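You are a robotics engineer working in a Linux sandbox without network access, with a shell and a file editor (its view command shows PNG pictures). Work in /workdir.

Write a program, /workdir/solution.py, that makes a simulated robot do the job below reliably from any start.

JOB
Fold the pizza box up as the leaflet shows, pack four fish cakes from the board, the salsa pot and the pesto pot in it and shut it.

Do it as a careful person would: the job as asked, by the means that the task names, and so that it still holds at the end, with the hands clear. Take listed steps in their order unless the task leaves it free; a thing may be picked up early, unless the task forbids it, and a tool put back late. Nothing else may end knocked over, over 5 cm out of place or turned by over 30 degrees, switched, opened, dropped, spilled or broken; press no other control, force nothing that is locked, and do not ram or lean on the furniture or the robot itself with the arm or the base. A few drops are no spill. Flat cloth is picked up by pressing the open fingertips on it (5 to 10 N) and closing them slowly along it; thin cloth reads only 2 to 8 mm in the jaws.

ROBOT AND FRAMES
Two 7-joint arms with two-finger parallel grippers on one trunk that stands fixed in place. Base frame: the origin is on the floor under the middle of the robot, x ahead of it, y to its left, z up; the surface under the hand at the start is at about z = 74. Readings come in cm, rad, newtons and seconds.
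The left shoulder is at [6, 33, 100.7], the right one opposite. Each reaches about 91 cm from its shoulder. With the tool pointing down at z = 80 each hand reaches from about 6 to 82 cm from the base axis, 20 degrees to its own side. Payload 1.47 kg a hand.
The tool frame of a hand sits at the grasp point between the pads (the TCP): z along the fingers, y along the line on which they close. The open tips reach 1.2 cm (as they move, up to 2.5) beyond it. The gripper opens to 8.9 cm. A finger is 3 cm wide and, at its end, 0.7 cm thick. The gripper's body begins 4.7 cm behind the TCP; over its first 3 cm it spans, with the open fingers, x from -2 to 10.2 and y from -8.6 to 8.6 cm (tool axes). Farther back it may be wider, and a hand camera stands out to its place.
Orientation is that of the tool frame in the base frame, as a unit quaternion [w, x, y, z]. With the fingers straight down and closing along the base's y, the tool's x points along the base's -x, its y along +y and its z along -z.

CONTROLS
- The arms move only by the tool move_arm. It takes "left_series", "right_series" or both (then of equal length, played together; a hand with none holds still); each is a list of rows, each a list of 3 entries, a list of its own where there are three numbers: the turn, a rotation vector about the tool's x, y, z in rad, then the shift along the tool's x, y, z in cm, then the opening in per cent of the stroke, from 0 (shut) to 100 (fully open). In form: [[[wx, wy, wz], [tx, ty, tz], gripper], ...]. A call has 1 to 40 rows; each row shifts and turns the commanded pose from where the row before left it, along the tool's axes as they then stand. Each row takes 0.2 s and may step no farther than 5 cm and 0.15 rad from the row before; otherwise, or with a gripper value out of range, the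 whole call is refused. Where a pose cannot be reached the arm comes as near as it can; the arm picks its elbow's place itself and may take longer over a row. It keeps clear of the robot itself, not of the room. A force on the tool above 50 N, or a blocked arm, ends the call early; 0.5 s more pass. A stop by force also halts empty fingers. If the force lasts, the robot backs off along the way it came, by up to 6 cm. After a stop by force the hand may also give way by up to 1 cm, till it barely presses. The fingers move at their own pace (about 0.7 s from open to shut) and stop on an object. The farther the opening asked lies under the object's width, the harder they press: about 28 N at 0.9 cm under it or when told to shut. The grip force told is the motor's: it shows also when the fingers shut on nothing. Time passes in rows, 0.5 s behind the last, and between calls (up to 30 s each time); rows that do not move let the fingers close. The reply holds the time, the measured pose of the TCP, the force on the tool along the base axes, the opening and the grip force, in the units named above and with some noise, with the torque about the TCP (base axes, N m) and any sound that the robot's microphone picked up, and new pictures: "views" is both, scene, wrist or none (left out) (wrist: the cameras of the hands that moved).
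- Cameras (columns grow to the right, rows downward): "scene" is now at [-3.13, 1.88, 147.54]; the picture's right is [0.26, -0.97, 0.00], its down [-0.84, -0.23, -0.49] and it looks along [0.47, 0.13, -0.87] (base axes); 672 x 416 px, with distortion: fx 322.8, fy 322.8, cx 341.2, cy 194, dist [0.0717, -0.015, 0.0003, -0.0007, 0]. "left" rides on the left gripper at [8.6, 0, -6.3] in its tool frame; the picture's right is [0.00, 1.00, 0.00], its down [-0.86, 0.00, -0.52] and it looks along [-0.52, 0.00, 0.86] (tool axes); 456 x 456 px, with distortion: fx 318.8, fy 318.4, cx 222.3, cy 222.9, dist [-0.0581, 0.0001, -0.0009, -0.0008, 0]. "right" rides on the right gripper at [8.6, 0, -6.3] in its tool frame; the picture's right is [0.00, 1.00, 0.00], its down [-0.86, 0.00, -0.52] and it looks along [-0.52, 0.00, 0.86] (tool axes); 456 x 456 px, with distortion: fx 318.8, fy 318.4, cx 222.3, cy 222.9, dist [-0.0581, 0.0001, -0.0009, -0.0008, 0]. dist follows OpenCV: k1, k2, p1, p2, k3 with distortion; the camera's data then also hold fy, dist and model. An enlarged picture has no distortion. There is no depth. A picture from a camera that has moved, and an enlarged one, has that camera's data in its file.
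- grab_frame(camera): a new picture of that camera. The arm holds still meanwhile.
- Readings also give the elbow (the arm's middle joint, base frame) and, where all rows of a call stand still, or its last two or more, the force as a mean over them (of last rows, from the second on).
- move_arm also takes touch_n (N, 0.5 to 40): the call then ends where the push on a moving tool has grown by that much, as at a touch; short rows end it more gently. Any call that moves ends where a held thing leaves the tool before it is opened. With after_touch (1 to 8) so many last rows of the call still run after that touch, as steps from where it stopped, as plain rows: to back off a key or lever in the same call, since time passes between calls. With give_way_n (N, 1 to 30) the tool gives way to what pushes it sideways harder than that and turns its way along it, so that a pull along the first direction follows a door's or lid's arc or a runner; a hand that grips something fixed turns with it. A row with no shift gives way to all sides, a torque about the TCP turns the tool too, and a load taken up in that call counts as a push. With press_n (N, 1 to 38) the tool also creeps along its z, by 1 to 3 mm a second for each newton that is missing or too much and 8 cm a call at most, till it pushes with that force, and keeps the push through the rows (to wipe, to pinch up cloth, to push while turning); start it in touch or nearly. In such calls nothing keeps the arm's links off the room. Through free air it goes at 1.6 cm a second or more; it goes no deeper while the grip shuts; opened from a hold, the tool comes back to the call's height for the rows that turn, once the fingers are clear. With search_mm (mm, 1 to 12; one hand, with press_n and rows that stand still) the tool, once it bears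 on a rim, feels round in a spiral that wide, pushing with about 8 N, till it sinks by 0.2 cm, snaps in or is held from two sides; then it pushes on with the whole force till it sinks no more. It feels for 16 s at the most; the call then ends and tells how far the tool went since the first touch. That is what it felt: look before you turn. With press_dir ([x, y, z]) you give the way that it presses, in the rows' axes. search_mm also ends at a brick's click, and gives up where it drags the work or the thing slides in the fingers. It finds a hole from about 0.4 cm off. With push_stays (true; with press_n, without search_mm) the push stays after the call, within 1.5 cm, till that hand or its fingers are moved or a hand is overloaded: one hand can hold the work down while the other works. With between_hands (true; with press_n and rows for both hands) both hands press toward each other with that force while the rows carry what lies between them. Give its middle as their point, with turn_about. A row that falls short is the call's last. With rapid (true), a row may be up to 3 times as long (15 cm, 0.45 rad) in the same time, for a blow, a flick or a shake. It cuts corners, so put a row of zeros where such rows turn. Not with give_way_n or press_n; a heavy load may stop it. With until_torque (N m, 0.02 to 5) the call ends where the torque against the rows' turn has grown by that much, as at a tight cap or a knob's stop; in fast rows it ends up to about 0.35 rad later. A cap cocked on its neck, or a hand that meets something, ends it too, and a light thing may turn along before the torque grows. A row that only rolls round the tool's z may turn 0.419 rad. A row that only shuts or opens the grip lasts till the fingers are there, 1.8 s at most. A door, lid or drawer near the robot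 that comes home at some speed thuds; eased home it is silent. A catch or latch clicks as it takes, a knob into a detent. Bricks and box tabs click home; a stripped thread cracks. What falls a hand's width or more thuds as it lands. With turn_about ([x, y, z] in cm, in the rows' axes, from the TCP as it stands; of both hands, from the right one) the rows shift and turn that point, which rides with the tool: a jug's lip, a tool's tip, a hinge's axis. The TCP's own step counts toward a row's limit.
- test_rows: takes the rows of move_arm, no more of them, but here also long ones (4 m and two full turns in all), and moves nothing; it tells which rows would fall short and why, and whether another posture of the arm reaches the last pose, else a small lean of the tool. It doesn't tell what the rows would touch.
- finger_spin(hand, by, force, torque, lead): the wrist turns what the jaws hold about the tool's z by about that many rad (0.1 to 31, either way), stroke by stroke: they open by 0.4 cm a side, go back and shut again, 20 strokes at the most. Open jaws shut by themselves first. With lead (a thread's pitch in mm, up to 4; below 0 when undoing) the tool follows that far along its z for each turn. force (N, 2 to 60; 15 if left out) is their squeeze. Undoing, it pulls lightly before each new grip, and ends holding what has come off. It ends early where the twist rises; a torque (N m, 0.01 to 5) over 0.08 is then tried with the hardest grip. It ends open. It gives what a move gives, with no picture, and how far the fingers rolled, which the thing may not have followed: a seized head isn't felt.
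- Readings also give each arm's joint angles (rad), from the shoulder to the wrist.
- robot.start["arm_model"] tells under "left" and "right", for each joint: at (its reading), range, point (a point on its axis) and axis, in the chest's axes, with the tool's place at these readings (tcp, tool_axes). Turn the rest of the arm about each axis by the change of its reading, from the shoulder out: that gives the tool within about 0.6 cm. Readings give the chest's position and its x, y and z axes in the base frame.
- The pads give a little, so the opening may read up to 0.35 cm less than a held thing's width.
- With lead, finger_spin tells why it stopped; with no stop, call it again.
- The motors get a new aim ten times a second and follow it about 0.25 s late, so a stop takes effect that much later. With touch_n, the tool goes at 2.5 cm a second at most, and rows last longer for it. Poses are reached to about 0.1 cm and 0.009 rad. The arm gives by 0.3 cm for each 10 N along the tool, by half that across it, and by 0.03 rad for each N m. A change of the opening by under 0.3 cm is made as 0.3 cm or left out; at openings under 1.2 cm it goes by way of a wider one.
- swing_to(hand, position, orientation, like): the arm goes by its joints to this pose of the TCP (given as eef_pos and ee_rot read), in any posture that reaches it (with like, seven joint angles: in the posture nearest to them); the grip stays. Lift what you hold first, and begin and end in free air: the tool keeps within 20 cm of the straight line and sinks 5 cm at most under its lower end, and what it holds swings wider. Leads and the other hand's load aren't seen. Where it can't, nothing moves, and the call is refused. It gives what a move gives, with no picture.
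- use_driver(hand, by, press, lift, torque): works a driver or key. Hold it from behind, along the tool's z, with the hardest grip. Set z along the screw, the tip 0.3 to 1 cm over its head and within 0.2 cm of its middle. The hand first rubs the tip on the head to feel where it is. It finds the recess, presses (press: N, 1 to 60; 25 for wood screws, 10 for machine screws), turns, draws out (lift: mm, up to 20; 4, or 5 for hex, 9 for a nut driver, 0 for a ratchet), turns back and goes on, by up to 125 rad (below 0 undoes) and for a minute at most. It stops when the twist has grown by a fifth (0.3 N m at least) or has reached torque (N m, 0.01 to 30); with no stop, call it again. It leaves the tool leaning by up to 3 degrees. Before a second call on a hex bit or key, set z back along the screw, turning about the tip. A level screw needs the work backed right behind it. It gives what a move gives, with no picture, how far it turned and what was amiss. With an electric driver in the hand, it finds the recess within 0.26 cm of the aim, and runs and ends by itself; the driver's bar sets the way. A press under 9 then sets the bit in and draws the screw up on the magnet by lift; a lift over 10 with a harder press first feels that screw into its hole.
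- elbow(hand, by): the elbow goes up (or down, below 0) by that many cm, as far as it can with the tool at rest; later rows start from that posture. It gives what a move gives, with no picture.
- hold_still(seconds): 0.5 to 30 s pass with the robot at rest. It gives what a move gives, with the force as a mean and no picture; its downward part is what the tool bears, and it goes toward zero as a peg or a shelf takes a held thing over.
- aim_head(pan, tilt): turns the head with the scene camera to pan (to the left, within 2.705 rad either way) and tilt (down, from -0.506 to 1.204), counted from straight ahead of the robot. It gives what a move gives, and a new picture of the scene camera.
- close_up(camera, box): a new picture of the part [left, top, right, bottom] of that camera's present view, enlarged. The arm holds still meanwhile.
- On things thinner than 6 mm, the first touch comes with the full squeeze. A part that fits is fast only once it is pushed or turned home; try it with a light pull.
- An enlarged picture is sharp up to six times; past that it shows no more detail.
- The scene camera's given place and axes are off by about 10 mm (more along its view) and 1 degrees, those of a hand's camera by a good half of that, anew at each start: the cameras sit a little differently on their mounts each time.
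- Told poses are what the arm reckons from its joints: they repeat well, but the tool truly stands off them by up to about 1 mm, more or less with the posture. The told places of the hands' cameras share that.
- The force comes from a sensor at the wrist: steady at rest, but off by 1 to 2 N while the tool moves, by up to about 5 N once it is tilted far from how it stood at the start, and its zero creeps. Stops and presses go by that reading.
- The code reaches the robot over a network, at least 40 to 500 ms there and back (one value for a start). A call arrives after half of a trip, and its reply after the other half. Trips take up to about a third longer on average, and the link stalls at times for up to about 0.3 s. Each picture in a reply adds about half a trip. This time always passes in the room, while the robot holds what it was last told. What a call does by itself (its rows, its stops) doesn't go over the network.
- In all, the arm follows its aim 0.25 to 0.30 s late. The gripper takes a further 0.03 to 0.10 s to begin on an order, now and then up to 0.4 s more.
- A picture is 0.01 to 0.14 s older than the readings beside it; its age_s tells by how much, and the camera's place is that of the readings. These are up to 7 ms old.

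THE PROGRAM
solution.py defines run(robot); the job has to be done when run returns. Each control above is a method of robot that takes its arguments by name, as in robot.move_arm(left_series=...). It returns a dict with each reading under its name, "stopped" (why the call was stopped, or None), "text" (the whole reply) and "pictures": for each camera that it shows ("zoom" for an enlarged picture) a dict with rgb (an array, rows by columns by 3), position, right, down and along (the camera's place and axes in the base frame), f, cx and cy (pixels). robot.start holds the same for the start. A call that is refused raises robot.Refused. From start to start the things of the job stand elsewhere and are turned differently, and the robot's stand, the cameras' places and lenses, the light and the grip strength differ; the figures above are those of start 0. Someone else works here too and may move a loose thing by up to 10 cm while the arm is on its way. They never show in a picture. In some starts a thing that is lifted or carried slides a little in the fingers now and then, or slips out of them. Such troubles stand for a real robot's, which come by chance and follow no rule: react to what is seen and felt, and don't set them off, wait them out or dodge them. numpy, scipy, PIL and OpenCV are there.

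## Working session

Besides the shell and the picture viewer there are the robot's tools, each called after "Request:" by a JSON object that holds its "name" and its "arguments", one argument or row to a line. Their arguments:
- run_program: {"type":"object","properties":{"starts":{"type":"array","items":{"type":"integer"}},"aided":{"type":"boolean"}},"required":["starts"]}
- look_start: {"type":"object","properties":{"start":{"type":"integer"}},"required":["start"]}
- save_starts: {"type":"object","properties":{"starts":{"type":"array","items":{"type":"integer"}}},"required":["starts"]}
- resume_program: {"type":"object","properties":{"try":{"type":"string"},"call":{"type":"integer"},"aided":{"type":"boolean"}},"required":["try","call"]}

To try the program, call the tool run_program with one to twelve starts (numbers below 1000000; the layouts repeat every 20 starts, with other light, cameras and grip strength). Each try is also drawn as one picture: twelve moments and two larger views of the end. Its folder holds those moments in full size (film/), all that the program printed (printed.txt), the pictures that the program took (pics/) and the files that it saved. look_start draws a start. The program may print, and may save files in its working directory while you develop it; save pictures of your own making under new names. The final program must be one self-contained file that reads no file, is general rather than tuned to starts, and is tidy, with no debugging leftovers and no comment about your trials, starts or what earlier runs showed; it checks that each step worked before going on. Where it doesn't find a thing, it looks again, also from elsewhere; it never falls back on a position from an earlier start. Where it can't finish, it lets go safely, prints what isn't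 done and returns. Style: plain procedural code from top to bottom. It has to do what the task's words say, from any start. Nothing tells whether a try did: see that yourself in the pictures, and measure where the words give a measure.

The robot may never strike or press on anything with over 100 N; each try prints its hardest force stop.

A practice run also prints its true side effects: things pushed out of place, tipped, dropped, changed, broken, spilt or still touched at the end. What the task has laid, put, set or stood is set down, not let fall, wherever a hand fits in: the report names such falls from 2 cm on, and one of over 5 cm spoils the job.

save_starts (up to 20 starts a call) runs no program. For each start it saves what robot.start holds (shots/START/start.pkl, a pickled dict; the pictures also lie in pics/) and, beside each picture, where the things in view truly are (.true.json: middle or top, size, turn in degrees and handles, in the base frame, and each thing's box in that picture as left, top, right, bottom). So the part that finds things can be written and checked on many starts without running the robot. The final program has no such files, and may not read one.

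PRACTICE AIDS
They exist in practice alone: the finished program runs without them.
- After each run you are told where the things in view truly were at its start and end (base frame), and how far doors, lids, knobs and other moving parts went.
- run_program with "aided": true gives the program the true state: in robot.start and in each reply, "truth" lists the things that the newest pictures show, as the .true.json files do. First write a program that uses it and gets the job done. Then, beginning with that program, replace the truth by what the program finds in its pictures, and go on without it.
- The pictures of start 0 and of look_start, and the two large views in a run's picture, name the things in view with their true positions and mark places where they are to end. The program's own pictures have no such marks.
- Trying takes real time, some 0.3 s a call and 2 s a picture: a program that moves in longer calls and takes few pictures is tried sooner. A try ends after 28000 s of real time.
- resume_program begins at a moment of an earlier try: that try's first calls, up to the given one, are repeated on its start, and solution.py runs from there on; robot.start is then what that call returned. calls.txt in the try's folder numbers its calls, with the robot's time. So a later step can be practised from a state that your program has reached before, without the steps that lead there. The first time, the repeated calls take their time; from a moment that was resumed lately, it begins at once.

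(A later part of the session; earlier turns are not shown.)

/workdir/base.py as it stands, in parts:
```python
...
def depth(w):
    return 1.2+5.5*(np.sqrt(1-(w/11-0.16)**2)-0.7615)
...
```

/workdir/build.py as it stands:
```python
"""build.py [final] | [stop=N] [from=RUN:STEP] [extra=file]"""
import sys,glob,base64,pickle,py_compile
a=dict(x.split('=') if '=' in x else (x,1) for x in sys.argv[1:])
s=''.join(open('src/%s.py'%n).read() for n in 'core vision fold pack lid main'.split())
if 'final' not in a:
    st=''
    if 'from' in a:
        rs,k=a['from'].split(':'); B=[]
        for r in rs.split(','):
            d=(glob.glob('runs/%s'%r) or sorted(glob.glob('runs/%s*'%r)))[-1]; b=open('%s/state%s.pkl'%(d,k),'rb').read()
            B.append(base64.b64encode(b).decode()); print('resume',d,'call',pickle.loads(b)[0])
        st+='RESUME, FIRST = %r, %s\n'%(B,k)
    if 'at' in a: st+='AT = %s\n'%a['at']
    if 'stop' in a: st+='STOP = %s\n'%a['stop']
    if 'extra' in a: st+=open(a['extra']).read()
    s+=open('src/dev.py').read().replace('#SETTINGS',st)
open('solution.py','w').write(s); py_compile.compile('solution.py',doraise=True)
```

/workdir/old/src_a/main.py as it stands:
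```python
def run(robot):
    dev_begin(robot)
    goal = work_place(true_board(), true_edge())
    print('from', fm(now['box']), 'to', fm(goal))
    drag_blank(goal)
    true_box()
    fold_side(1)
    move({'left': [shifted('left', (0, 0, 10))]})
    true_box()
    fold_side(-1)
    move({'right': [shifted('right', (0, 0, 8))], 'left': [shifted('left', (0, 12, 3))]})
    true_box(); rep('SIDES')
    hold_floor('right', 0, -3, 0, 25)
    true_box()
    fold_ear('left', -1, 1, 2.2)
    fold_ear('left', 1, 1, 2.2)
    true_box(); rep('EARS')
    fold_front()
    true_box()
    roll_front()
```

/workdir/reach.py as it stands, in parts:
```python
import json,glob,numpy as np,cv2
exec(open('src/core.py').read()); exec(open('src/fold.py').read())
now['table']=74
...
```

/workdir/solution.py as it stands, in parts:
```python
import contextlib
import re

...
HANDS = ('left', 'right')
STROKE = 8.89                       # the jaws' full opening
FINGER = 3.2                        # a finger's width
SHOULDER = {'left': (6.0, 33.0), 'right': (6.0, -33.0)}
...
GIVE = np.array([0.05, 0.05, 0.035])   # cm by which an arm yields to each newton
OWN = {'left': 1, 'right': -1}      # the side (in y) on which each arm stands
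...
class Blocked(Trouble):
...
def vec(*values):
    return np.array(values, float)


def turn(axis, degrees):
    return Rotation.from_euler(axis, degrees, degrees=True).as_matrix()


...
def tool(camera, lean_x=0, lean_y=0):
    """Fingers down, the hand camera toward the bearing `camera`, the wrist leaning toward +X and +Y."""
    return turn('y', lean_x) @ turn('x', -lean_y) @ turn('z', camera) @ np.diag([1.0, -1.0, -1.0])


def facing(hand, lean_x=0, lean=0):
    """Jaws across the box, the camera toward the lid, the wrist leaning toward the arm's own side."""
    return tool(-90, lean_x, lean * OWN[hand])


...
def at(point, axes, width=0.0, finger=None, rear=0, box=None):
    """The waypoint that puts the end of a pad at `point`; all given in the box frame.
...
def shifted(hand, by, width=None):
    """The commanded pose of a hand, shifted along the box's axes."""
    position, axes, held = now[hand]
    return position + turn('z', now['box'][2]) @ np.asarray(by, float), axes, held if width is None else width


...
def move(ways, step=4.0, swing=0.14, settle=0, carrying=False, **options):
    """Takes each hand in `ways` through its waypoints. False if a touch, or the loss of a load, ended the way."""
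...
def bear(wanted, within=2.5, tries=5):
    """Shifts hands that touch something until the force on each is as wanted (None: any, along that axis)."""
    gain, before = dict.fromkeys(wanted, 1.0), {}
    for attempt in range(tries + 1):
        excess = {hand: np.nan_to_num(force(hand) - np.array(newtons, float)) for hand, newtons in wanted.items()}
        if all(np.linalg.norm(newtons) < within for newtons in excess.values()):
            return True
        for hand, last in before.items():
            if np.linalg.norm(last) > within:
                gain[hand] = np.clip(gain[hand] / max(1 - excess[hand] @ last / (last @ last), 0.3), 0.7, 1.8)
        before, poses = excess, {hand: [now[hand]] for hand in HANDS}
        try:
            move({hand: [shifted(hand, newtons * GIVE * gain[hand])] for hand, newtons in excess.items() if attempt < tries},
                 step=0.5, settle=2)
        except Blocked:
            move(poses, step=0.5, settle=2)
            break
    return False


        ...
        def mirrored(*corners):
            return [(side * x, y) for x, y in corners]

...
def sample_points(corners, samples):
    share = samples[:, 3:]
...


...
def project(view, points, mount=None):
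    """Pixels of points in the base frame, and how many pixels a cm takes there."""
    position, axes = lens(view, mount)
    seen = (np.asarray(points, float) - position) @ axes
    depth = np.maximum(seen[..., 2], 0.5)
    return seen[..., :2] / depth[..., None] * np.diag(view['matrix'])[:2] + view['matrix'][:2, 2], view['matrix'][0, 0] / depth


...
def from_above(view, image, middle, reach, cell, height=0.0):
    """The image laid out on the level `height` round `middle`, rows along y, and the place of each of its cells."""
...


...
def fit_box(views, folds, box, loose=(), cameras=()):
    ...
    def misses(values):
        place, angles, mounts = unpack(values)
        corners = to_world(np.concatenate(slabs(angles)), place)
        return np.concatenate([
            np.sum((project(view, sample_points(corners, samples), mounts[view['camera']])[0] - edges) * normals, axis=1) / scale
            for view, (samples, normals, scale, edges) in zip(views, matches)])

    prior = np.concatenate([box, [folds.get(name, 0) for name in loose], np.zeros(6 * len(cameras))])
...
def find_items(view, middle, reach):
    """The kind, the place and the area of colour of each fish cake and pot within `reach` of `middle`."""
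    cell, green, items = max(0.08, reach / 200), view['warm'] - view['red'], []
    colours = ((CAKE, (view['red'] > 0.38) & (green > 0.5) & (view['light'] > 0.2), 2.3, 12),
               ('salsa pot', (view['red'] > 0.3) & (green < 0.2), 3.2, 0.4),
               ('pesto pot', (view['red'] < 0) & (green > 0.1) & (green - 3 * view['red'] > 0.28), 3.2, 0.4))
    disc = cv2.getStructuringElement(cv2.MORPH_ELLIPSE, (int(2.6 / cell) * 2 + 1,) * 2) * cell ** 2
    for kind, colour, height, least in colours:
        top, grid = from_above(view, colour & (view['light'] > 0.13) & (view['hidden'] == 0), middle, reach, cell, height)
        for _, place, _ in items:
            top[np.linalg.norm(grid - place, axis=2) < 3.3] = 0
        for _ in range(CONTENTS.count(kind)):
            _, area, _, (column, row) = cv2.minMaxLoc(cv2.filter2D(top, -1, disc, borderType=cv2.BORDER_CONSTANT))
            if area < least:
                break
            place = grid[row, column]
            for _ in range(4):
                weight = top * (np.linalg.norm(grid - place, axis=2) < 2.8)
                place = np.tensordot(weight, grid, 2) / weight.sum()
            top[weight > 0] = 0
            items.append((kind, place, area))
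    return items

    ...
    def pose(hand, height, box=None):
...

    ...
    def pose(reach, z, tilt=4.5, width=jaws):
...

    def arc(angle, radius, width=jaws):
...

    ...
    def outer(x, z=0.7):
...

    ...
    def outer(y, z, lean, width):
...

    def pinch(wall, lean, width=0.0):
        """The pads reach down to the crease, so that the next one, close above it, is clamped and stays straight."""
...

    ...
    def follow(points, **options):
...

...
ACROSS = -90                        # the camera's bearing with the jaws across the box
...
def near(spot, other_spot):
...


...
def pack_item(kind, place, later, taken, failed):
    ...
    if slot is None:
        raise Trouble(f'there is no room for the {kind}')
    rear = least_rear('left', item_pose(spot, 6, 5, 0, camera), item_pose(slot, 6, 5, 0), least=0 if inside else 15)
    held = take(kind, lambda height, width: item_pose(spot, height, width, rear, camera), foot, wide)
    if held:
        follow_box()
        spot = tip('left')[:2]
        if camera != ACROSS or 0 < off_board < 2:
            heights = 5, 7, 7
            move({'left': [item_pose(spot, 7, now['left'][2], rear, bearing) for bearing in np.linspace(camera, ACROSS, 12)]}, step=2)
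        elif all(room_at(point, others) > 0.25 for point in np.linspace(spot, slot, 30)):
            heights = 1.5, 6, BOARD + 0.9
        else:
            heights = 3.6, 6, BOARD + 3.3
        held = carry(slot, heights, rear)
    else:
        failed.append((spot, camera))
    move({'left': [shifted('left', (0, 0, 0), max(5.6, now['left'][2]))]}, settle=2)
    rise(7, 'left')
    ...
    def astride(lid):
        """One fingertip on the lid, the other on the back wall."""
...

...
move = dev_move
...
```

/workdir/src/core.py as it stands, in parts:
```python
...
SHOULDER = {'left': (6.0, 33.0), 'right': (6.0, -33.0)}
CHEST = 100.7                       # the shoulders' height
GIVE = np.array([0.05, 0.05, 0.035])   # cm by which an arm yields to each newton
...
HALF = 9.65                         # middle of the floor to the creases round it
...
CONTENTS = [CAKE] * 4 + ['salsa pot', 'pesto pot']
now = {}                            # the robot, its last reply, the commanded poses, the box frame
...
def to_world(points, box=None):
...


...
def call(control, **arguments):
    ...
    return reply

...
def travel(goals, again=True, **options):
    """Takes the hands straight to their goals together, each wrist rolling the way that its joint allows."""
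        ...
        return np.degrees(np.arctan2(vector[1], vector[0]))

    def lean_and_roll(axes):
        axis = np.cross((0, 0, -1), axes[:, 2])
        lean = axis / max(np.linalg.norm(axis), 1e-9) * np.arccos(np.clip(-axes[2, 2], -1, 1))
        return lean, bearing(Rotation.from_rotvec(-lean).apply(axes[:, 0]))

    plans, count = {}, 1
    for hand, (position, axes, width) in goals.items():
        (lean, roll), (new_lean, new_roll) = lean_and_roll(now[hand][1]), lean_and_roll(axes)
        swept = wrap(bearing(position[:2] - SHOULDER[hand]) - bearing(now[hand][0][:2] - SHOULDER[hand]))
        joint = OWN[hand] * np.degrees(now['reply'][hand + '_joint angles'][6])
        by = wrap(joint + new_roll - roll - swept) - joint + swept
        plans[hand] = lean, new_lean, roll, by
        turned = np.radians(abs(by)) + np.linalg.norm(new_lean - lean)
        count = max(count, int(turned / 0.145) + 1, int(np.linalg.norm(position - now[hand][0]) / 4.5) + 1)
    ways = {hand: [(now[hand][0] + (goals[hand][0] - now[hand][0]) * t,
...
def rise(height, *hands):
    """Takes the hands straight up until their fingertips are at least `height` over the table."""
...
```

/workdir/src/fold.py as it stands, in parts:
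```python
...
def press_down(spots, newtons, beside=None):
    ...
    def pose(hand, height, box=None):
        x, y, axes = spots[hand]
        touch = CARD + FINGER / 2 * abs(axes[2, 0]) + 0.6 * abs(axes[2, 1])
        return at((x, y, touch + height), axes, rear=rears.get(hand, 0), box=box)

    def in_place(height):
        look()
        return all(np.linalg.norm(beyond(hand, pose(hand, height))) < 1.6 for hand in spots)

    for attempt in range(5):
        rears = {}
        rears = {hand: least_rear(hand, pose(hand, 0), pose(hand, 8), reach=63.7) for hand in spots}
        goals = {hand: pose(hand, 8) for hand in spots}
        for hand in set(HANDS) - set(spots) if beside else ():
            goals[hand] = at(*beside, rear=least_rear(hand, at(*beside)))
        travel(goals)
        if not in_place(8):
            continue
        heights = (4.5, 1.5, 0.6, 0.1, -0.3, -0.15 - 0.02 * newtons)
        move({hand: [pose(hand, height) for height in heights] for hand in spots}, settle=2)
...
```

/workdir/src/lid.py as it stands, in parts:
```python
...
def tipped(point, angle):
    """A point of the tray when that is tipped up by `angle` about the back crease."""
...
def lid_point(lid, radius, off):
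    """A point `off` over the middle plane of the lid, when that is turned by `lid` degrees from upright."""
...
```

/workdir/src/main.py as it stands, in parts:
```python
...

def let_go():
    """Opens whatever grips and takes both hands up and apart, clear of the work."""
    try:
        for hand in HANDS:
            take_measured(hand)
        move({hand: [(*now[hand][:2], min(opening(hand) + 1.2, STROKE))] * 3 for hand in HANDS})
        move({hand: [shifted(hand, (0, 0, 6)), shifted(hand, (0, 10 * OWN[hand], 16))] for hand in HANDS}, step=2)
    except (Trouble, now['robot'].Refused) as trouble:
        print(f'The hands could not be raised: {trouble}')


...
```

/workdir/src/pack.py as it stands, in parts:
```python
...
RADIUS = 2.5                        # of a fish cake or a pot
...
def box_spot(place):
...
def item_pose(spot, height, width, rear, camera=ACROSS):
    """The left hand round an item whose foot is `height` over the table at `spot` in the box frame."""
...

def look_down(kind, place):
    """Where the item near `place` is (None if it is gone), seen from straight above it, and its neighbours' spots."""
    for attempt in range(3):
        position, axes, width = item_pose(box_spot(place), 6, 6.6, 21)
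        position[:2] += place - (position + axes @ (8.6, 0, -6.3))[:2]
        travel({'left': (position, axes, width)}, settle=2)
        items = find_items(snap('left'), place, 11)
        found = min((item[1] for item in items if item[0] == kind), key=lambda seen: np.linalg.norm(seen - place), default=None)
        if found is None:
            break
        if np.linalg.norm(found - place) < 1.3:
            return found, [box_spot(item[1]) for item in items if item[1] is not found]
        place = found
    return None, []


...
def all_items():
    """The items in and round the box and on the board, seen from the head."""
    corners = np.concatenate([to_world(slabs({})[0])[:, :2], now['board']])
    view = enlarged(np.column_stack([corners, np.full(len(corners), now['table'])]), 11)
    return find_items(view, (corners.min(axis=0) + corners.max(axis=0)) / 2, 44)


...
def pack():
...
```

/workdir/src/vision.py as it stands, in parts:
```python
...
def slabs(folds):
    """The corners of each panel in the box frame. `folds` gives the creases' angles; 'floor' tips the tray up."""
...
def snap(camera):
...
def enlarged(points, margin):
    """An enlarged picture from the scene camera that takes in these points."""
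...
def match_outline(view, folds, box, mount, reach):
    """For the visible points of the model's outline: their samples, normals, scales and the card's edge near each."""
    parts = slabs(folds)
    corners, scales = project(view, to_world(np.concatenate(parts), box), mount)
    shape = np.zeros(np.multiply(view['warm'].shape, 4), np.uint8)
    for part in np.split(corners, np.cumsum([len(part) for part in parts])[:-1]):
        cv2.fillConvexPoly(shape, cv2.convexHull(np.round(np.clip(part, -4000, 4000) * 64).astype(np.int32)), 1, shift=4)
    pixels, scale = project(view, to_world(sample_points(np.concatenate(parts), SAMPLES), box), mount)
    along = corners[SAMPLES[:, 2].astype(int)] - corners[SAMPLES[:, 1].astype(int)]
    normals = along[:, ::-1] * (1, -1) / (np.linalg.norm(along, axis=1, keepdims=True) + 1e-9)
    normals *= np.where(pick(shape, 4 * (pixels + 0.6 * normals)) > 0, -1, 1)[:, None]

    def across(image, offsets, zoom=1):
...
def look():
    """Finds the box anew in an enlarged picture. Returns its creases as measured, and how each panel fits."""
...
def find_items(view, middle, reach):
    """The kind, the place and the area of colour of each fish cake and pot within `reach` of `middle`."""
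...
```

View /workdir/start0/pics/000_scene.png

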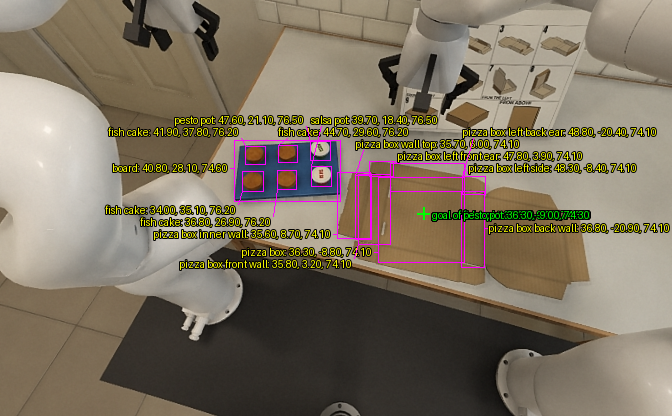

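```bash
cd /workdir && python3 - <<'E'
def sub(f,a,b):
    s=open(f).read(); assert s.count(a)==1,(f,a,s.count(a)); open(f,'w').write(s.replace(a,b))
sub('src/pack.py','''def look_down(kind, place):
    """Where the item near `place` is (None if it is gone), seen from straight above it, and its neighbours' spots."""
    for attempt in range(3):
        position, axes, width = item_pose(box_spot(place), 6, 6.6, 21)
        position[:2] += place - (position + axes @ (8.6, 0, -6.3))[:2]
        travel({'left': (position, axes, width)}, settle=2)
        items = find_items(snap('left'), place, 11)
        found = min((item[1] for item in items if item[0] == kind), key=lambda seen: np.linalg.norm(seen - place), default=None)
        if found is None:
            break
''','''def items_below(place, height):
    """The items that the left hand's camera sees from straight above `place`, with the fingertips at `height`."""
    position, axes, width = item_pose(box_spot(place), height, 6.6, 21)
    position[:2] += place - (position + axes @ HAND_CAMERA)[:2]
    travel({'left': (position, axes, width)}, settle=2)
    return find_items(snap('left'), place, height + 5)


def look_down(kind, place):
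    """Where the item near `place` is (None if it is gone), seen from close by, and its neighbours' spots."""
    for attempt in range(3):
        items = items_below(place, 6)
        found = min((item[1] for item in items if item[0] == kind),
                    key=lambda seen: np.linalg.norm(seen - place), default=None)
        if found is None:
            break
''')
sub('src/pack.py','''    """The items in and round the box and on the board, seen from the head."""
    corners = np.concatenate([to_world(slabs({})[0])[:, :2], now['board']])
    view = enlarged(np.column_stack([corners, np.full(len(corners), now['table'])]), 11)
    return find_items(view, (corners.min(axis=0) + corners.max(axis=0)) / 2, 44)
''','''    """The items in and round the box and on the board, seen from the head and, if some are missing, from a hand."""
    corners = np.concatenate([to_world(slabs({})[0])[:, :2], now['board']])
    view = enlarged(np.column_stack([corners, np.full(len(corners), now['table'])]), 11)
    items = find_items(view, (corners.min(axis=0) + corners.max(axis=0)) / 2, 44)
    for middle in (now['board'].mean(axis=0), to_world((0, 14, 0))[:2], now['box'][:2]):
        for kind, place, area in items_below(middle, 18) if len(items) < len(CONTENTS) else ():
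            missing = sum(item[0] == kind for item in items) < CONTENTS.count(kind)
            if missing and all(np.linalg.norm(place - item[1]) > 1.5 * RADIUS for item in items):
                items.append((kind, place, area))
    return items
''')
sub('src/core.py',"""CHEST = 100.7  ""","""HAND_CAMERA = (8.6, 0.0, -6.3)      # in the tool frame
CHEST = 100.7  """)
E
awk 'length>120{print FILENAME":"FNR": "$0}' src/{core,vision,fold,pack,lid,main}.py
```

```text
src/core.py:243:             move({hand: [shifted(hand, newtons * GIVE * gain[hand])] for hand, newtons in excess.items() if attempt < tries},
src/vision.py:31:         panels[name + ' tab'] = ('inner wall', (0, 19.6), (0, 1), mirrored((3.6, 19.6), (7.2, 19.6), (7.2, 19.93), (3.6, 19.93)))
src/vision.py:80:     matrix = np.array([[picture['f'], 0, picture['cx']], [0, picture.get('fy', picture['f']), picture['cy']], [0, 0, 1]])
src/vision.py:111:     return seen[..., :2] / depth[..., None] * np.diag(view['matrix'])[:2] + view['matrix'][:2, 2], view['matrix'][0, 0] / depth
src/vision.py:141:         chains = [[((0, side * (half + 0.3), 1.5), 1.8), ((0, side * (half + 1), -2), 2), ((0, side * (4 + 0.7 * half), -5), 2.4),
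src/vision.py:148:             inward = OWN[hand] * turn('z', -OWN[hand] * np.degrees(now['reply'][hand + '_joint angles'][0])) @ vec(0, -5, 0)
src/vision.py:149:             chains.append([(position - 25 * axes[:, 2], 8), (elbow, 8), (vec(*SHOULDER[hand], CHEST + 2) + inward, 8.7)])
src/vision.py:184:             cv2.fillConvexPoly(shape, cv2.convexHull(np.round((shadow[:, :2] - near[:2] + half) / cell).astype(np.int32)), 1)
src/vision.py:197:         cv2.fillConvexPoly(shape, cv2.convexHull(np.round(np.clip(part, -4000, 4000) * 64).astype(np.int32)), 1, shift=4)
src/vision.py:237:             np.sum((project(view, sample_points(corners, samples), mounts[view['camera']])[0] - edges) * normals, axis=1) / scale
src/vision.py:304:         top, grid = from_above(view, colour & (view['light'] > 0.13) & (view['hidden'] == 0), middle, reach, cell, height)
src/fold.py:102:             travel({'left': at((0, 38, 24), facing('left', 0, 18), STROKE), 'right': at(point, tool(camera), STROKE)}, settle=2)
src/fold.py:169:             move({hand: [pose(wide + x, z, 11) for x, z in ((1, 1), (1, 0.25), (1, 0.2), (0.3, 0.2), (-0.1, 0.2), (-0.3, 0.25))]
src/fold.py:187:     move({hand: [arc(a, wide * 0.78, width) for a, width in back if over / 3 < a < over] + [pose(wide + 1, 4), pose(wide + 1, 8)]})
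src/fold.py:217:     move({hand: [pose(9.8 - width, 7.2, width) for width in (2.8, 3.6, 4.4, 5.2, 6, 6.8, 6.8)] + [pose(3, 7.2, 6.8, 9)]})
src/fold.py:276:     way = [outer(*point) for point in ((11, 8, 10, 6), (10.6, 3.5, 10, 6), (8, 4, 15, 5), (5, 5.4, 20, 4), (2.5, 6, 12, 3))]
src/fold.py:278:     move({'left': [pinch(wall, 0) for wall in range(80, -1, -10)] + [pinch(0, lean) for lean in (-5, -10, -15)]}, step=1, settle=2)
src/fold.py:297:         follow([(6, 1.6, 42, 7), (4.5, 1.3, 42, 7), (3.9, 2.5, 44, 7), (3, 3.5, 46, 7), (1.8, 4.3, 48, 7), (0.3, 4.6, 52, 7)],
src/fold.py:299:         follow([(0.3, 4.6, 52, 4.4)] * 2 + [(0.2, 3.1, 48, 4.4), (0.2, 2.2, 46, 4.9), (0.2, 1.6, 42, 5.05)], step=0.5, settle=2)
src/pack.py:82:         points = [(x, side * (width / 2 + y), 0) for x in (-FINGER / 2 - back, 0, FINGER / 2) for y in (0, out) for side in (1, -1)]
src/pack.py:102:     """Comes down round an item and grips it, a fish cake with about 5 N. False if a finger met something or nothing is held."""
src/pack.py:122:         if move({'left': [item_pose(spot, height, width, rear) for spot, height in way]}, step=2, settle=2, carrying=True):
src/pack.py:130:     """Takes an item to a free slot and notes that in `taken`; a grip that fails is noted in `failed`. True if it worked."""
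src/pack.py:159:             move({'left': [item_pose(spot, 7, now['left'][2], rear, bearing) for bearing in np.linspace(camera, ACROSS, 12)]}, step=2)
src/lid.py:102:     move({'right': [behind(tipped((0, -HALF - 12, -0.4), -a), 62) for a in (35, 50, 62, 74, 83, 90)]}, step=1.5, settle=2)
src/lid.py:105:     move({'right': [behind(lid_point(68, 7.3, 0.2), 17, width) for width in (1.5, 3, 4.5, 6, 7.2, 8.3, 8.3)] + [astride(68)]},
src/main.py:5: STEPS = [('lay the blank out', lay_out), ('fold the side walls up', fold_sides), ('fold the front ears in', fold_front_ears),
```

```bash
cd /workdir && python3 - <<'E'
def sub(f,a,b):
    f='src/%s.py'%f
    s=open(f).read(); assert s.count(a)==1,(f,a,s.count(a)); open(f,'w').write(s.replace(a,b))
sub('core','''        before, poses = excess, {hand: [now[hand]] for hand in HANDS}
        try:
            move({hand: [shifted(hand, newtons * GIVE * gain[hand])] for hand, newtons in excess.items() if attempt < tries},
                 step=0.5, settle=2)
''','''        if attempt == tries:
            break
        before, poses = excess, {hand: [now[hand]] for hand in HANDS}
        try:
            move({hand: [shifted(hand, excess[hand] * GIVE * gain[hand])] for hand in wanted}, step=0.5, settle=2)
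''')
sub('vision','''(0, 19.6), (0, 1), mirrored((3.6''','''(0, 19.6), (0, 1),
                                 mirrored((3.6''')
sub('vision','''    matrix = np.array([[picture['f'], 0, picture['cx']], [0, picture.get('fy', picture['f']), picture['cy']], [0, 0, 1]])
''','''    matrix = vec((picture['f'], 0, picture['cx']), (0, picture.get('fy', picture['f']), picture['cy']), (0, 0, 1))
''')
sub('vision','''    depth = np.maximum(seen[..., 2], 0.5)
    return seen[..., :2] / depth[..., None] * np.diag(view['matrix'])[:2] + view['matrix'][:2, 2], view['matrix'][0, 0] / depth
''','''    depth, matrix = np.maximum(seen[..., 2], 0.5), view['matrix']
    return seen[..., :2] / depth[..., None] * np.diag(matrix)[:2] + matrix[:2, 2], matrix[0, 0] / depth
''')
sub('vision','''        chains = [[((0, side * (half + 0.3), 1.5), 1.8), ((0, side * (half + 1), -2), 2), ((0, side * (4 + 0.7 * half), -5), 2.4),
                   ((0, side * 2.5, -9), 3.8)] for side in (1, -1)]
''','''        chains = [[((0, side * (half + 0.3), 1.5), 1.8), ((0, side * (half + 1), -2), 2),
                   ((0, side * (4 + 0.7 * half), -5), 2.4), ((0, side * 2.5, -9), 3.8)] for side in (1, -1)]
''')
sub('vision','''            inward = OWN[hand] * turn('z', -OWN[hand] * np.degrees(now['reply'][hand + '_joint angles'][0])) @ vec(0, -5, 0)
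            chains.append([(position - 25 * axes[:, 2], 8), (elbow, 8), (vec(*SHOULDER[hand], CHEST + 2) + inward, 8.7)])
''','''            swung = turn('z', -OWN[hand] * np.degrees(now['reply'][hand + '_joint angles'][0]))
            shoulder = vec(*SHOULDER[hand], CHEST + 2) + swung @ vec(0, -5 * OWN[hand], 0)
            chains.append([(position - 25 * axes[:, 2], 8), (elbow, 8), (shoulder, 8.7)])
''')
sub('vision','''            cv2.fillConvexPoly(shape, cv2.convexHull(np.round((shadow[:, :2] - near[:2] + half) / cell).astype(np.int32)), 1)
''','''            cells = np.round((shadow[:, :2] - near[:2] + half) / cell).astype(np.int32)
            cv2.fillConvexPoly(shape, cv2.convexHull(cells), 1)
''')
sub('vision','''        cv2.fillConvexPoly(shape, cv2.convexHull(np.round(np.clip(part, -4000, 4000) * 64).astype(np.int32)), 1, shift=4)
''','''        fine = np.round(np.clip(part, -4000, 4000) * 64).astype(np.int32)
        cv2.fillConvexPoly(shape, cv2.convexHull(fine), 1, shift=4)
''')
sub('vision','''        return np.concatenate([
            np.sum((project(view, sample_points(corners, samples), mounts[view['camera']])[0] - edges) * normals, axis=1) / scale
            for view, (samples, normals, scale, edges) in zip(views, matches)])
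''','''        distances = []
        for view, (samples, normals, scale, edges) in zip(views, matches):
            pixels = project(view, sample_points(corners, samples), mounts[view['camera']])[0]
            distances.append(np.sum((pixels - edges) * normals, axis=1) / scale)
        return np.concatenate(distances)
''')
sub('vision','''    for kind, colour, height, least in colours:
        top, grid = from_above(view, colour & (view['light'] > 0.13) & (view['hidden'] == 0), middle, reach, cell, height)
''','''    visible = (view['light'] > 0.13) & (view['hidden'] == 0)
    for kind, colour, height, least in colours:
        top, grid = from_above(view, colour & visible, middle, reach, cell, height)
''')
sub('fold','''facing('left', 0, 18), STROKE), 'right': at(point, tool(camera), STROKE)}, settle=2)
''','''facing('left', 0, 18), STROKE),
                    'right': at(point, tool(camera), STROKE)}, settle=2)
''')
sub('fold','''            move({hand: [pose(wide + x, z, 11) for x, z in ((1, 1), (1, 0.25), (1, 0.2), (0.3, 0.2), (-0.1, 0.2), (-0.3, 0.25))]
                  + [arc(a, wide * r) for a, r in ((11, 0.9), (19, 0.87), (28, 0.83), (38, 0.79))]}, settle=2)
''','''            under = ((1, 1), (1, 0.25), (1, 0.2), (0.3, 0.2), (-0.1, 0.2), (-0.3, 0.25))
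            up = ((11, 0.9), (19, 0.87), (28, 0.83), (38, 0.79))
            move({hand: [pose(wide + x, z, 11) for x, z in under] + [arc(a, wide * r) for a, r in up]}, settle=2)
''')
sub('fold','''if over / 3 < a < over] + [pose(wide + 1, 4), pose(wide + 1, 8)]})
''','''if over / 3 < a < over]
          + [pose(wide + 1, 4), pose(wide + 1, 8)]})
''')
sub('fold','''(2.8, 3.6, 4.4, 5.2, 6, 6.8, 6.8)] + [pose(3, 7.2, 6.8, 9)]})
''','''(2.8, 3.6, 4.4, 5.2, 6, 6.8, 6.8)]
          + [pose(3, 7.2, 6.8, 9)]})
''')
sub('fold','''    way = [outer(*point) for point in ((11, 8, 10, 6), (10.6, 3.5, 10, 6), (8, 4, 15, 5), (5, 5.4, 20, 4), (2.5, 6, 12, 3))]
    move({'left': way + [pinch(88, 2, width) for width in (2, 0.9, 0)]}, step=1.5, settle=3)
    move({'left': [pinch(wall, 0) for wall in range(80, -1, -10)] + [pinch(0, lean) for lean in (-5, -10, -15)]}, step=1, settle=2)
''','''    up = ((11, 8, 10, 6), (10.6, 3.5, 10, 6), (8, 4, 15, 5), (5, 5.4, 20, 4), (2.5, 6, 12, 3))
    move({'left': [outer(*point) for point in up] + [pinch(88, 2, width) for width in (2, 0.9, 0)]}, step=1.5, settle=3)
    move({'left': [pinch(wall, 0) for wall in range(80, -1, -10)] + [pinch(0, lean) for lean in (-5, -10, -15)]},
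         step=1, settle=2)
''')
sub('fold','''(3, 3.5, 46, 7), (1.8, 4.3, 48, 7), (0.3, 4.6, 52, 7)],
               step=1, settle=2)
        follow([(0.3, 4.6, 52, 4.4)] * 2 + [(0.2, 3.1, 48, 4.4), (0.2, 2.2, 46, 4.9), (0.2, 1.6, 42, 5.05)], step=0.5, settle=2)
''','''(3, 3.5, 46, 7), (1.8, 4.3, 48, 7),
                (0.3, 4.6, 52, 7)], step=1, settle=2)
        follow([(0.3, 4.6, 52, 4.4)] * 2 + [(0.2, 3.1, 48, 4.4), (0.2, 2.2, 46, 4.9), (0.2, 1.6, 42, 5.05)],
               step=0.5, settle=2)
''')
sub('pack','''        points = [(x, side * (width / 2 + y), 0) for x in (-FINGER / 2 - back, 0, FINGER / 2) for y in (0, out) for side in (1, -1)]
''','''        points = [(x, side * (width / 2 + y), 0)
                  for x in (-FINGER / 2 - back, 0, FINGER / 2) for y in (0, out) for side in (1, -1)]
''')
sub('pack','''"""Comes down round an item and grips it, a fish cake with about 5 N. False if a finger met something or nothing is held."""''',
'''"""Comes down round an item and grips it, a fish cake with about 5 N. False if nothing is held."""''')
sub('pack','''        if move({'left': [item_pose(spot, height, width, rear) for spot, height in way]}, step=2, settle=2, carrying=True):
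''','''        poses = [item_pose(spot, height, width, rear) for spot, height in way]
        if move({'left': poses}, step=2, settle=2, carrying=True):
''')
sub('pack','''"""Takes an item to a free slot and notes that in `taken`; a grip that fails is noted in `failed`. True if it worked."""''',
'''"""Takes an item to a free slot and notes that in `taken`, or a grip that fails in `failed`. True if it worked."""''')
sub('pack','''            heights = 5, 7, 7
            move({'left': [item_pose(spot, 7, now['left'][2], rear, bearing) for bearing in np.linspace(camera, ACROSS, 12)]}, step=2)
''','''            heights, bearings = (5, 7, 7), np.linspace(camera, ACROSS, 12)
            move({'left': [item_pose(spot, 7, now['left'][2], rear, bearing) for bearing in bearings]}, step=2)
''')
sub('lid','''for a in (35, 50, 62, 74, 83, 90)]}, step=1.5, settle=2)''','''for a in (35, 50, 62, 74, 83, 90)]},
         step=1.5, settle=2)''')
sub('lid','''(1.5, 3, 4.5, 6, 7.2, 8.3, 8.3)] + [astride(68)]},
         swing=0.07, settle=2)''','''(1.5, 3, 4.5, 6, 7.2, 8.3, 8.3)]
          + [astride(68)]}, swing=0.07, settle=2)''')
s=open('src/main.py').read()
i=s.index('STEPS = ['); j=s.index('def let_go')
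s=s[:i]+'''STEPS = [('lay the blank out', lay_out),
         ('fold the side walls up', fold_sides),
         ('fold the front ears in', fold_front_ears),
         ('fold the front wall up', fold_front_wall),
         ('roll the inner wall into its slots', roll_inner_wall),
         ('fold the back ears in', fold_back_ears),
         ('fold the back wall up', fold_back_wall),
         ('fold the wings and the flap in', fold_wings_and_flap),
         ('pack the box', pack),
         ('shut the box', shut_lid)]


'''+s[j:]
open('src/main.py','w').write(s)
sub('core','import contextlib\n','"""Folds a pizza box with two arms, packs four fish cakes and two pots in it and shuts it. Lengths are in cm."""\nimport contextlib\n')
E
awk 'length>120{print FILENAME":"FNR": "$0}' src/{core,vision,fold,pack,lid,main}.py
python3 build.py final && python3 - <<'E'
import ast,collections
s=open('/workdir/solution.py').read(); t=ast.parse(s)
names=collections.Counter(n.id for n in ast.walk(t) if isinstance(n,ast.Name) and isinstance(n.ctx,ast.Load))
for n in t.body:
    if isinstance(n,(ast.FunctionDef,ast.ClassDef)) and not names[n.name]: print('unused',n.name)
    if isinstance(n,ast.Assign):
        for x in n.targets:
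            if not names[x.id]: print('unused',x.id)
    if isinstance(n,ast.FunctionDef):
        st={x.id for x in ast.walk(n) if isinstance(x,ast.Name) and isinstance(x.ctx,ast.Store)}|{a.arg for f in ast.walk(n) if isinstance(f,ast.FunctionDef) for a in f.args.args}
        ld={x.id for x in ast.walk(n) if isinstance(x,ast.Name) and isinstance(x.ctx,ast.Load)}
        if st-ld-{'_'}: print(n.name,st-ld-{'_'})
print(len(s.splitlines()))
E
grep -n -B3 -A3 '^# ----' solution.py | grep -c '^[0-9]*-$'; ls runs/100_start26/state*.pkl | wc -l
```

```text
travel {'width'}
edge_samples {'face'}
match_outline {'scales'}
press_down {'attempt'}
calibrate {'attempt'}
lay_out {'attempt'}
fold_ears {'attempt'}
roll_inner_wall {'squeeze'}
look_down {'attempt'}
carry {'attempt'}
pack {'attempt'}
shut_lid {'attempt'}
unused run
1344
35
10
```

```bash
cd /workdir && python3 - <<'E'
def sub(f,a,b):
    f='src/%s.py'%f
    s=open(f).read(); assert s.count(a)==1,(f,a,s.count(a)); open(f,'w').write(s.replace(a,b))
sub('fold',"rear=rears.get(hand, 0), box=box)","rear=rears[hand], box=box)")
sub('fold',"        rears = {}\n","        rears = dict.fromkeys(spots, 0)\n")
sub('core',"for hand, (position, axes, width) in goals.items():","for hand, (position, axes, _) in goals.items():")
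sub('vision',"    corners, scales = project(view, to_world(np.concatenate(parts), box), mount)\n","    corners = project(view, to_world(np.concatenate(parts), box), mount)[0]\n")
E
cat > x6.py <<'E'
_fi = find_items
def find_items(view, middle, reach):
    it = _fi(view, middle, reach)
    return [i for i in it if i[0] != 'pesto pot'] if view['camera'] == 'scene' else it
_flo = fold_lid_over
_seen = []
def fold_lid_over():
    if _seen: return _flo()
    _seen.append(1)
    def front(y, z, lean=50):
        return at((0, y, z), tool(0, 0, lean))
    def behind(point, lean, width=0.0):
        return at(point, tool(0, 0, -lean), width, (0, 1, 0))
    rise(12, 'left')
    travel({'left': front(16, 12), 'right': behind((0, -42, 24), 50)})
    look()
    travel({'left': front(14, 10), 'right': behind((0, -42, 14), 50)})
    move({'left': [front(13, 4), front(10.3, 4)], 'right': [behind((0, -38, 3.2), 55)]}, step=3)
    move({'right': [behind((0, -23, 3.2), 58)]})
    move({'right': [behind(tipped((0, -HALF - 12, -0.4), -a), 62) for a in (35, 50, 62, 74, 83, 90)]}, step=1.5, settle=2)
    move({'right': [behind(lid_point(a, 7.3, 0.3), np.interp(a, (0, 30, 68), (62, 55, 18))) for a in (8, 16, 24, 32, 40, 48, 56, 62, 68, 74)]}, step=1, swing=0.08, settle=2)
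    call('hold_still', seconds=5)
    move({'right': [behind(lid_point(a, 7.3, 0.3), np.interp(a, (0, 30, 68), (62, 55, 18))) for a in (62, 48, 32, 16, 0)]}, step=1, swing=0.08, settle=2)
    move({'left': [front(20, 18, 30)], 'right': [shifted('right', (0, -12, 6))]})
E
python3 build.py from=100_start26:8 extra=x6.py
```

```text
resume runs/100_start26 call 269
```

Request:
{"name": "resume_program", "arguments": {
  "try": "100_start26",
  "call": 269,
  "aided": true
}}

```text
start 26: the program ran to its end; ended at 831 s after 133 calls; force stops 1, the hardest at 50 N; side effects: none; picture: runs/101_start26/film.png
truly, at the start (base frame, cm): pizza box middle [39.8, -21.0, 74.1], turned -176.0 degrees; fish cake middle [44.7, 11.0, 76.2], turned -121.0 degrees; pizza box inside top [39.8, -21.2, 74.3], turned -176.0 degrees; fish cake middle [53.0, 12.3, 76.2], turned -171.0 degrees; fish cake middle [51.6, 20.8, 76.2], turned -71.0 degrees; fish cake middle [43.3, 19.5, 76.2], turned -21.0 degrees; salsa pot middle [50.2, 29.7, 76.5], turned 9.0 degrees; pesto pot middle [41.9, 28.4, 76.5], turned 29.0 degrees; pizza box wall top middle [38.7, -6.3, 74.1], turned to -0.0 degrees (shut 90.0, open 0.0); pizza box front wall middle [38.9, -9.0, 74.1], turned to -0.0 degrees (shut 90.0, open 0.0); pizza box inner wall middle [38.5, -3.6, 74.1], turned to 0.0 degrees (shut 90.0, open 0.0); board middle [47.4, 20.4, 74.6], turned 9.0 degrees; pizza box right front ear middle [26.9, -9.7, 74.1], turned to -0.0 degrees (shut 90.0, open 0.0); pizza box left front ear middle [50.9, -8.0, 74.1], turned to -0.0 degrees (shut 90.0, open 0.0); pizza box right side middle [27.7, -21.9, 74.1], turned to 0.0 degrees (shut 90.0, open 0.0); pizza box left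 side middle [51.8, -20.2, 74.1], turned to 0.0 degrees (shut 90.0, open 0.0)
truly, at the end (base frame, cm): pizza box middle [42.9, -9.0, 74.1], turned 179.0 degrees; pizza box inside top [42.9, -9.1, 74.3], turned 179.0 degrees; fish cake middle [46.9, -9.3, 75.3], turned -23.0 degrees; fish cake middle [39.6, -9.1, 75.3], turned -71.0 degrees; salsa pot middle [39.3, -3.7, 75.6], turned 9.0 degrees; pesto pot middle [46.9, -4.0, 75.6], turned 27.0 degrees; pizza box wall top middle [43.0, 0.4, 79.0], turned to 81.7 degrees (shut 90.0, open 0.0); pizza box front wall middle [43.0, 0.7, 76.6], turned to 89.5 degrees (shut 90.0, open 0.0); pizza box inner wall middle [43.0, 0.0, 76.7], turned to 97.4 degrees (shut 90.0, open 0.0); pizza box lid flap middle [43.0, -0.4, 76.9], turned to 86.7 degrees (shut 90.0, open 0.0); board middle [47.4, 20.4, 74.6], turned 9.0 degrees; pizza box back wall middle [42.8, -18.7, 76.6], turned to 87.4 degrees (shut 90.0, open 0.0); pizza box left back ear middle [49.8, -18.4, 76.6], turned to 89.4 degrees (shut 90.0, open 0.0); pizza box lid middle [42.9, -9.7, 78.9], turned to 93.0 degrees (shut 90.0, open 0.0); pizza box left lid wing middle [52.1, -9.4, 77.0], turned to 89.9 degrees (shut 90.0, open 0.0); pizza box right lid wing middle [33.9, -9.3, 77.0], turned to 94.4 degrees (shut 90.0, open 0.0)
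truly, parts that move: pizza box wall top turns from 90 (shut) to 0 (open) degrees: -0 at the start, -0 to 97.3 on the way, 81.7 at the end; pizza box front wall turns from 90 (shut) to 0 (open) degrees: -0 at the start, -0 to 90.6 on the way, 89.5 at the end; pizza box inner wall turns from 90 (shut) to 0 (open) degrees: 0 at the start, -1.6 to 108.9 on the way, 97.4 at the end; pizza box right front ear turns from 90 (shut) to 0 (open) degrees: -0 at the start, -24.4 to 153.5 on the way, 89.6 at the end; pizza box left front ear turns from 90 (shut) to 0 (open) degrees: -0 at the start, -29.2 to 151.3 on the way, 89.6 at the end; pizza box right side turns from 90 (shut) to 0 (open) degrees: 0 at the start, 0 to 144.9 on the way, 91.2 at the end; pizza box left side turns from 90 (shut) to 0 (open) degrees: 0 at the start, 0 to 147.1 on the way, 89.4 at the end; pizza box lid flap turns from 90 (shut) to 0 (open) degrees: 0 at the start, 0 to 107.4 on the way, 86.7 at the end
The box is folded, packed and shut.
t830 402 bw=87 fw=90 iw=97 l=93 lbe=89 lf=87 lfe=90 llw=90 ls=89 rbe=90 rfe=90 rlw=95 rs=91 wt=82
```

```bash
cd /workdir && grep -E 'items|fit .*shut_lid|!' runs/101_start26/brief.txt | cut -c1-230
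```

```text
   items 273 f[10.2 22.7] a18.9 e[0.08 0.05] f[8.8 31.2] a18.9 e[0.15 0.04] f[1.8 21.4] a18.9 e[0.07 0.06] f[0.5 29.9] a18.8 e[0.10 0.06] s[5.4 38.9] a4.3 e[-1.84 -1.10] p[-1.6 38.3] a2.6 e[-0.62 -0.44]
274 t570 items_below:1007<all_items:1044 L[4.3 35.8 19.0] F[0.6 0.2 0.1] w6.6 g0.1 
   items 275 f[1.8 21.3] a19.5 e[-0.01 0.00] f[10.1 22.7] a19.5 e[0.06 0.04] f[8.8 31.2] a18.5 e[0.13 0.09] f[0.4 29.9] a18.3 e[0.04 0.07] s[7.4 40.3] a1.9 e[0.11 0.30] p[-1.1 39.1] a2.0 e[-0.06 0.37]
276 t573 items_below:1007<look_down:1014 L[1.8 26.6 6.9] F[0.7 0.2 -0.3] w6.6 g0.0 
   items 277 f[1.8 21.5] a19.8 e[0.03 0.13] f[9.9 22.8] a18.2 e[-0.18 0.17] f[0.7 30.0] a17.6 e[0.33 0.19]
  ! 282 take:1088<pack_item:1134 stopped in row 4 (left hand): the held thing left the tool; the commanded pose is now the measured one
  ! 283 take:1088<pack_item:1134 stopped in row 1 (left hand): the held thing left the tool; the commanded pose is now the measured one
291 t601 items_below:1007<look_down:1014 L[10.2 27.6 6.8] F[0.3 0.9 -0.1] w6.6 g0.1 
   items 292 f[10.1 22.8] a19.9 e[0.04 0.14] f[9.1 31.3] a17.3 e[0.40 0.19]
304 t627 items_below:1007<look_down:1014 L[0.5 34.9 6.8] F[0.2 0.7 0.1] w6.6 g0.0 
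   items 305 f[0.5 30.0] a19.8 e[0.10 0.11] f[8.6 31.3] a18.2 e[-0.10 0.16] p[-1.0 39.4] a2.1 e[0.03 0.63]
  ! 310 take:1088<pack_item:1134 stopped in row 4 (left hand): the held thing left the tool; the commanded pose is now the measured one
  ! 311 take:1088<pack_item:1134 stopped in row 1 (left hand): the held thing left the tool; the commanded pose is now the measured one
  ! 312 take:1088<pack_item:1134 stopped in row 1 (left hand): the held thing left the tool; the commanded pose is now the measured one
  ! 313 take:1088<pack_item:1134 stopped in row 1 (left hand): the held thing left the tool; the commanded pose is now the measured one
321 t658 items_below:1007<look_down:1014 L[8.9 36.3 6.9] F[0.1 0.6 0.1] w6.6 g0.1 
   items 322 f[8.8 31.3] a19.9 e[0.13 0.12] s[7.3 40.6] a2.4 e[0.04 0.59] p[-1.4 39.2] a0.7 e[-0.41 0.48]
334 t684 items_below:1007<look_down:1014 L[-1.0 44.3 6.8] F[0.2 1.0 0.1] w6.6 g0.0 
   items 335 s[7.1 40.0] a1.4 e[-0.23 0.01] p[-0.9 38.8] a2.1 e[0.09 0.11]
347 t710 items_below:1007<look_down:1014 L[5.4 44.1 7.0] F[0.2 0.9 0.1] w6.6 g0.0 
   items 348 s[7.5 40.2] a2.1 e[0.19 0.15]
349 t712 items_below:1007<look_down:1014 L[7.4 45.4 6.9] F[0.4 0.4 -0.0] w6.6 g0.0 
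   items 350 s[7.4 40.1] a2.1 e[0.09 0.06]
   items 364 f[3.2 -5.7] a19.4 e[-0.53 0.27] f[3.4 -0.2] a19.4 e[-0.48 0.12] f[-3.8 -0.2] a19.3 e[-0.38 0.18] f[-3.8 -5.5] a19.3 e[-0.28 0.36] s[-3.8 5.1] a1.5 e[-0.01 0.05] p[3.7 5.0] a1.4 e[-0.09 0.16]
365 t741 items_below:1007<all_items:1044 L[4.2 35.9 19.1] F[0.7 0.0 -0.1] w6.6 g0.1 
   items 366
367 t743 items_below:1007<all_items:1044 L[-0.2 19.2 19.1] F[0.1 -0.1 0.1] w6.6 g0.0 
   items 368 s[-3.7 5.2] a1.8 e[0.02 0.13] p[3.8 5.1] a1.9 e[0.08 0.26]
   fit 379 fit_box:1404<shut_lid:1303 [43.0 -9.1 -0.4] share 0.64/122 box[-0.16 -0.56 0.36] bw=90(4/33) l=90(0/0)
  ! 390 fold_lid_over:1286<fold_lid_over:1465 stopped in row 3 (right hand): the held thing left the tool; the commanded pose is now the measured one
  ! 394 fold_lid_over:1289<fold_lid_over:1465 stopped in row 6 (right hand): the held thing left the tool; the commanded pose is now the measured one
   fit 402 fit_box:1404<shut_lid:1303 [43.1 -8.5 -0.6] share 0.90/125 box[-0.16 -0.54 -0.35] bw=83(31/33) l=95(8/8)
```

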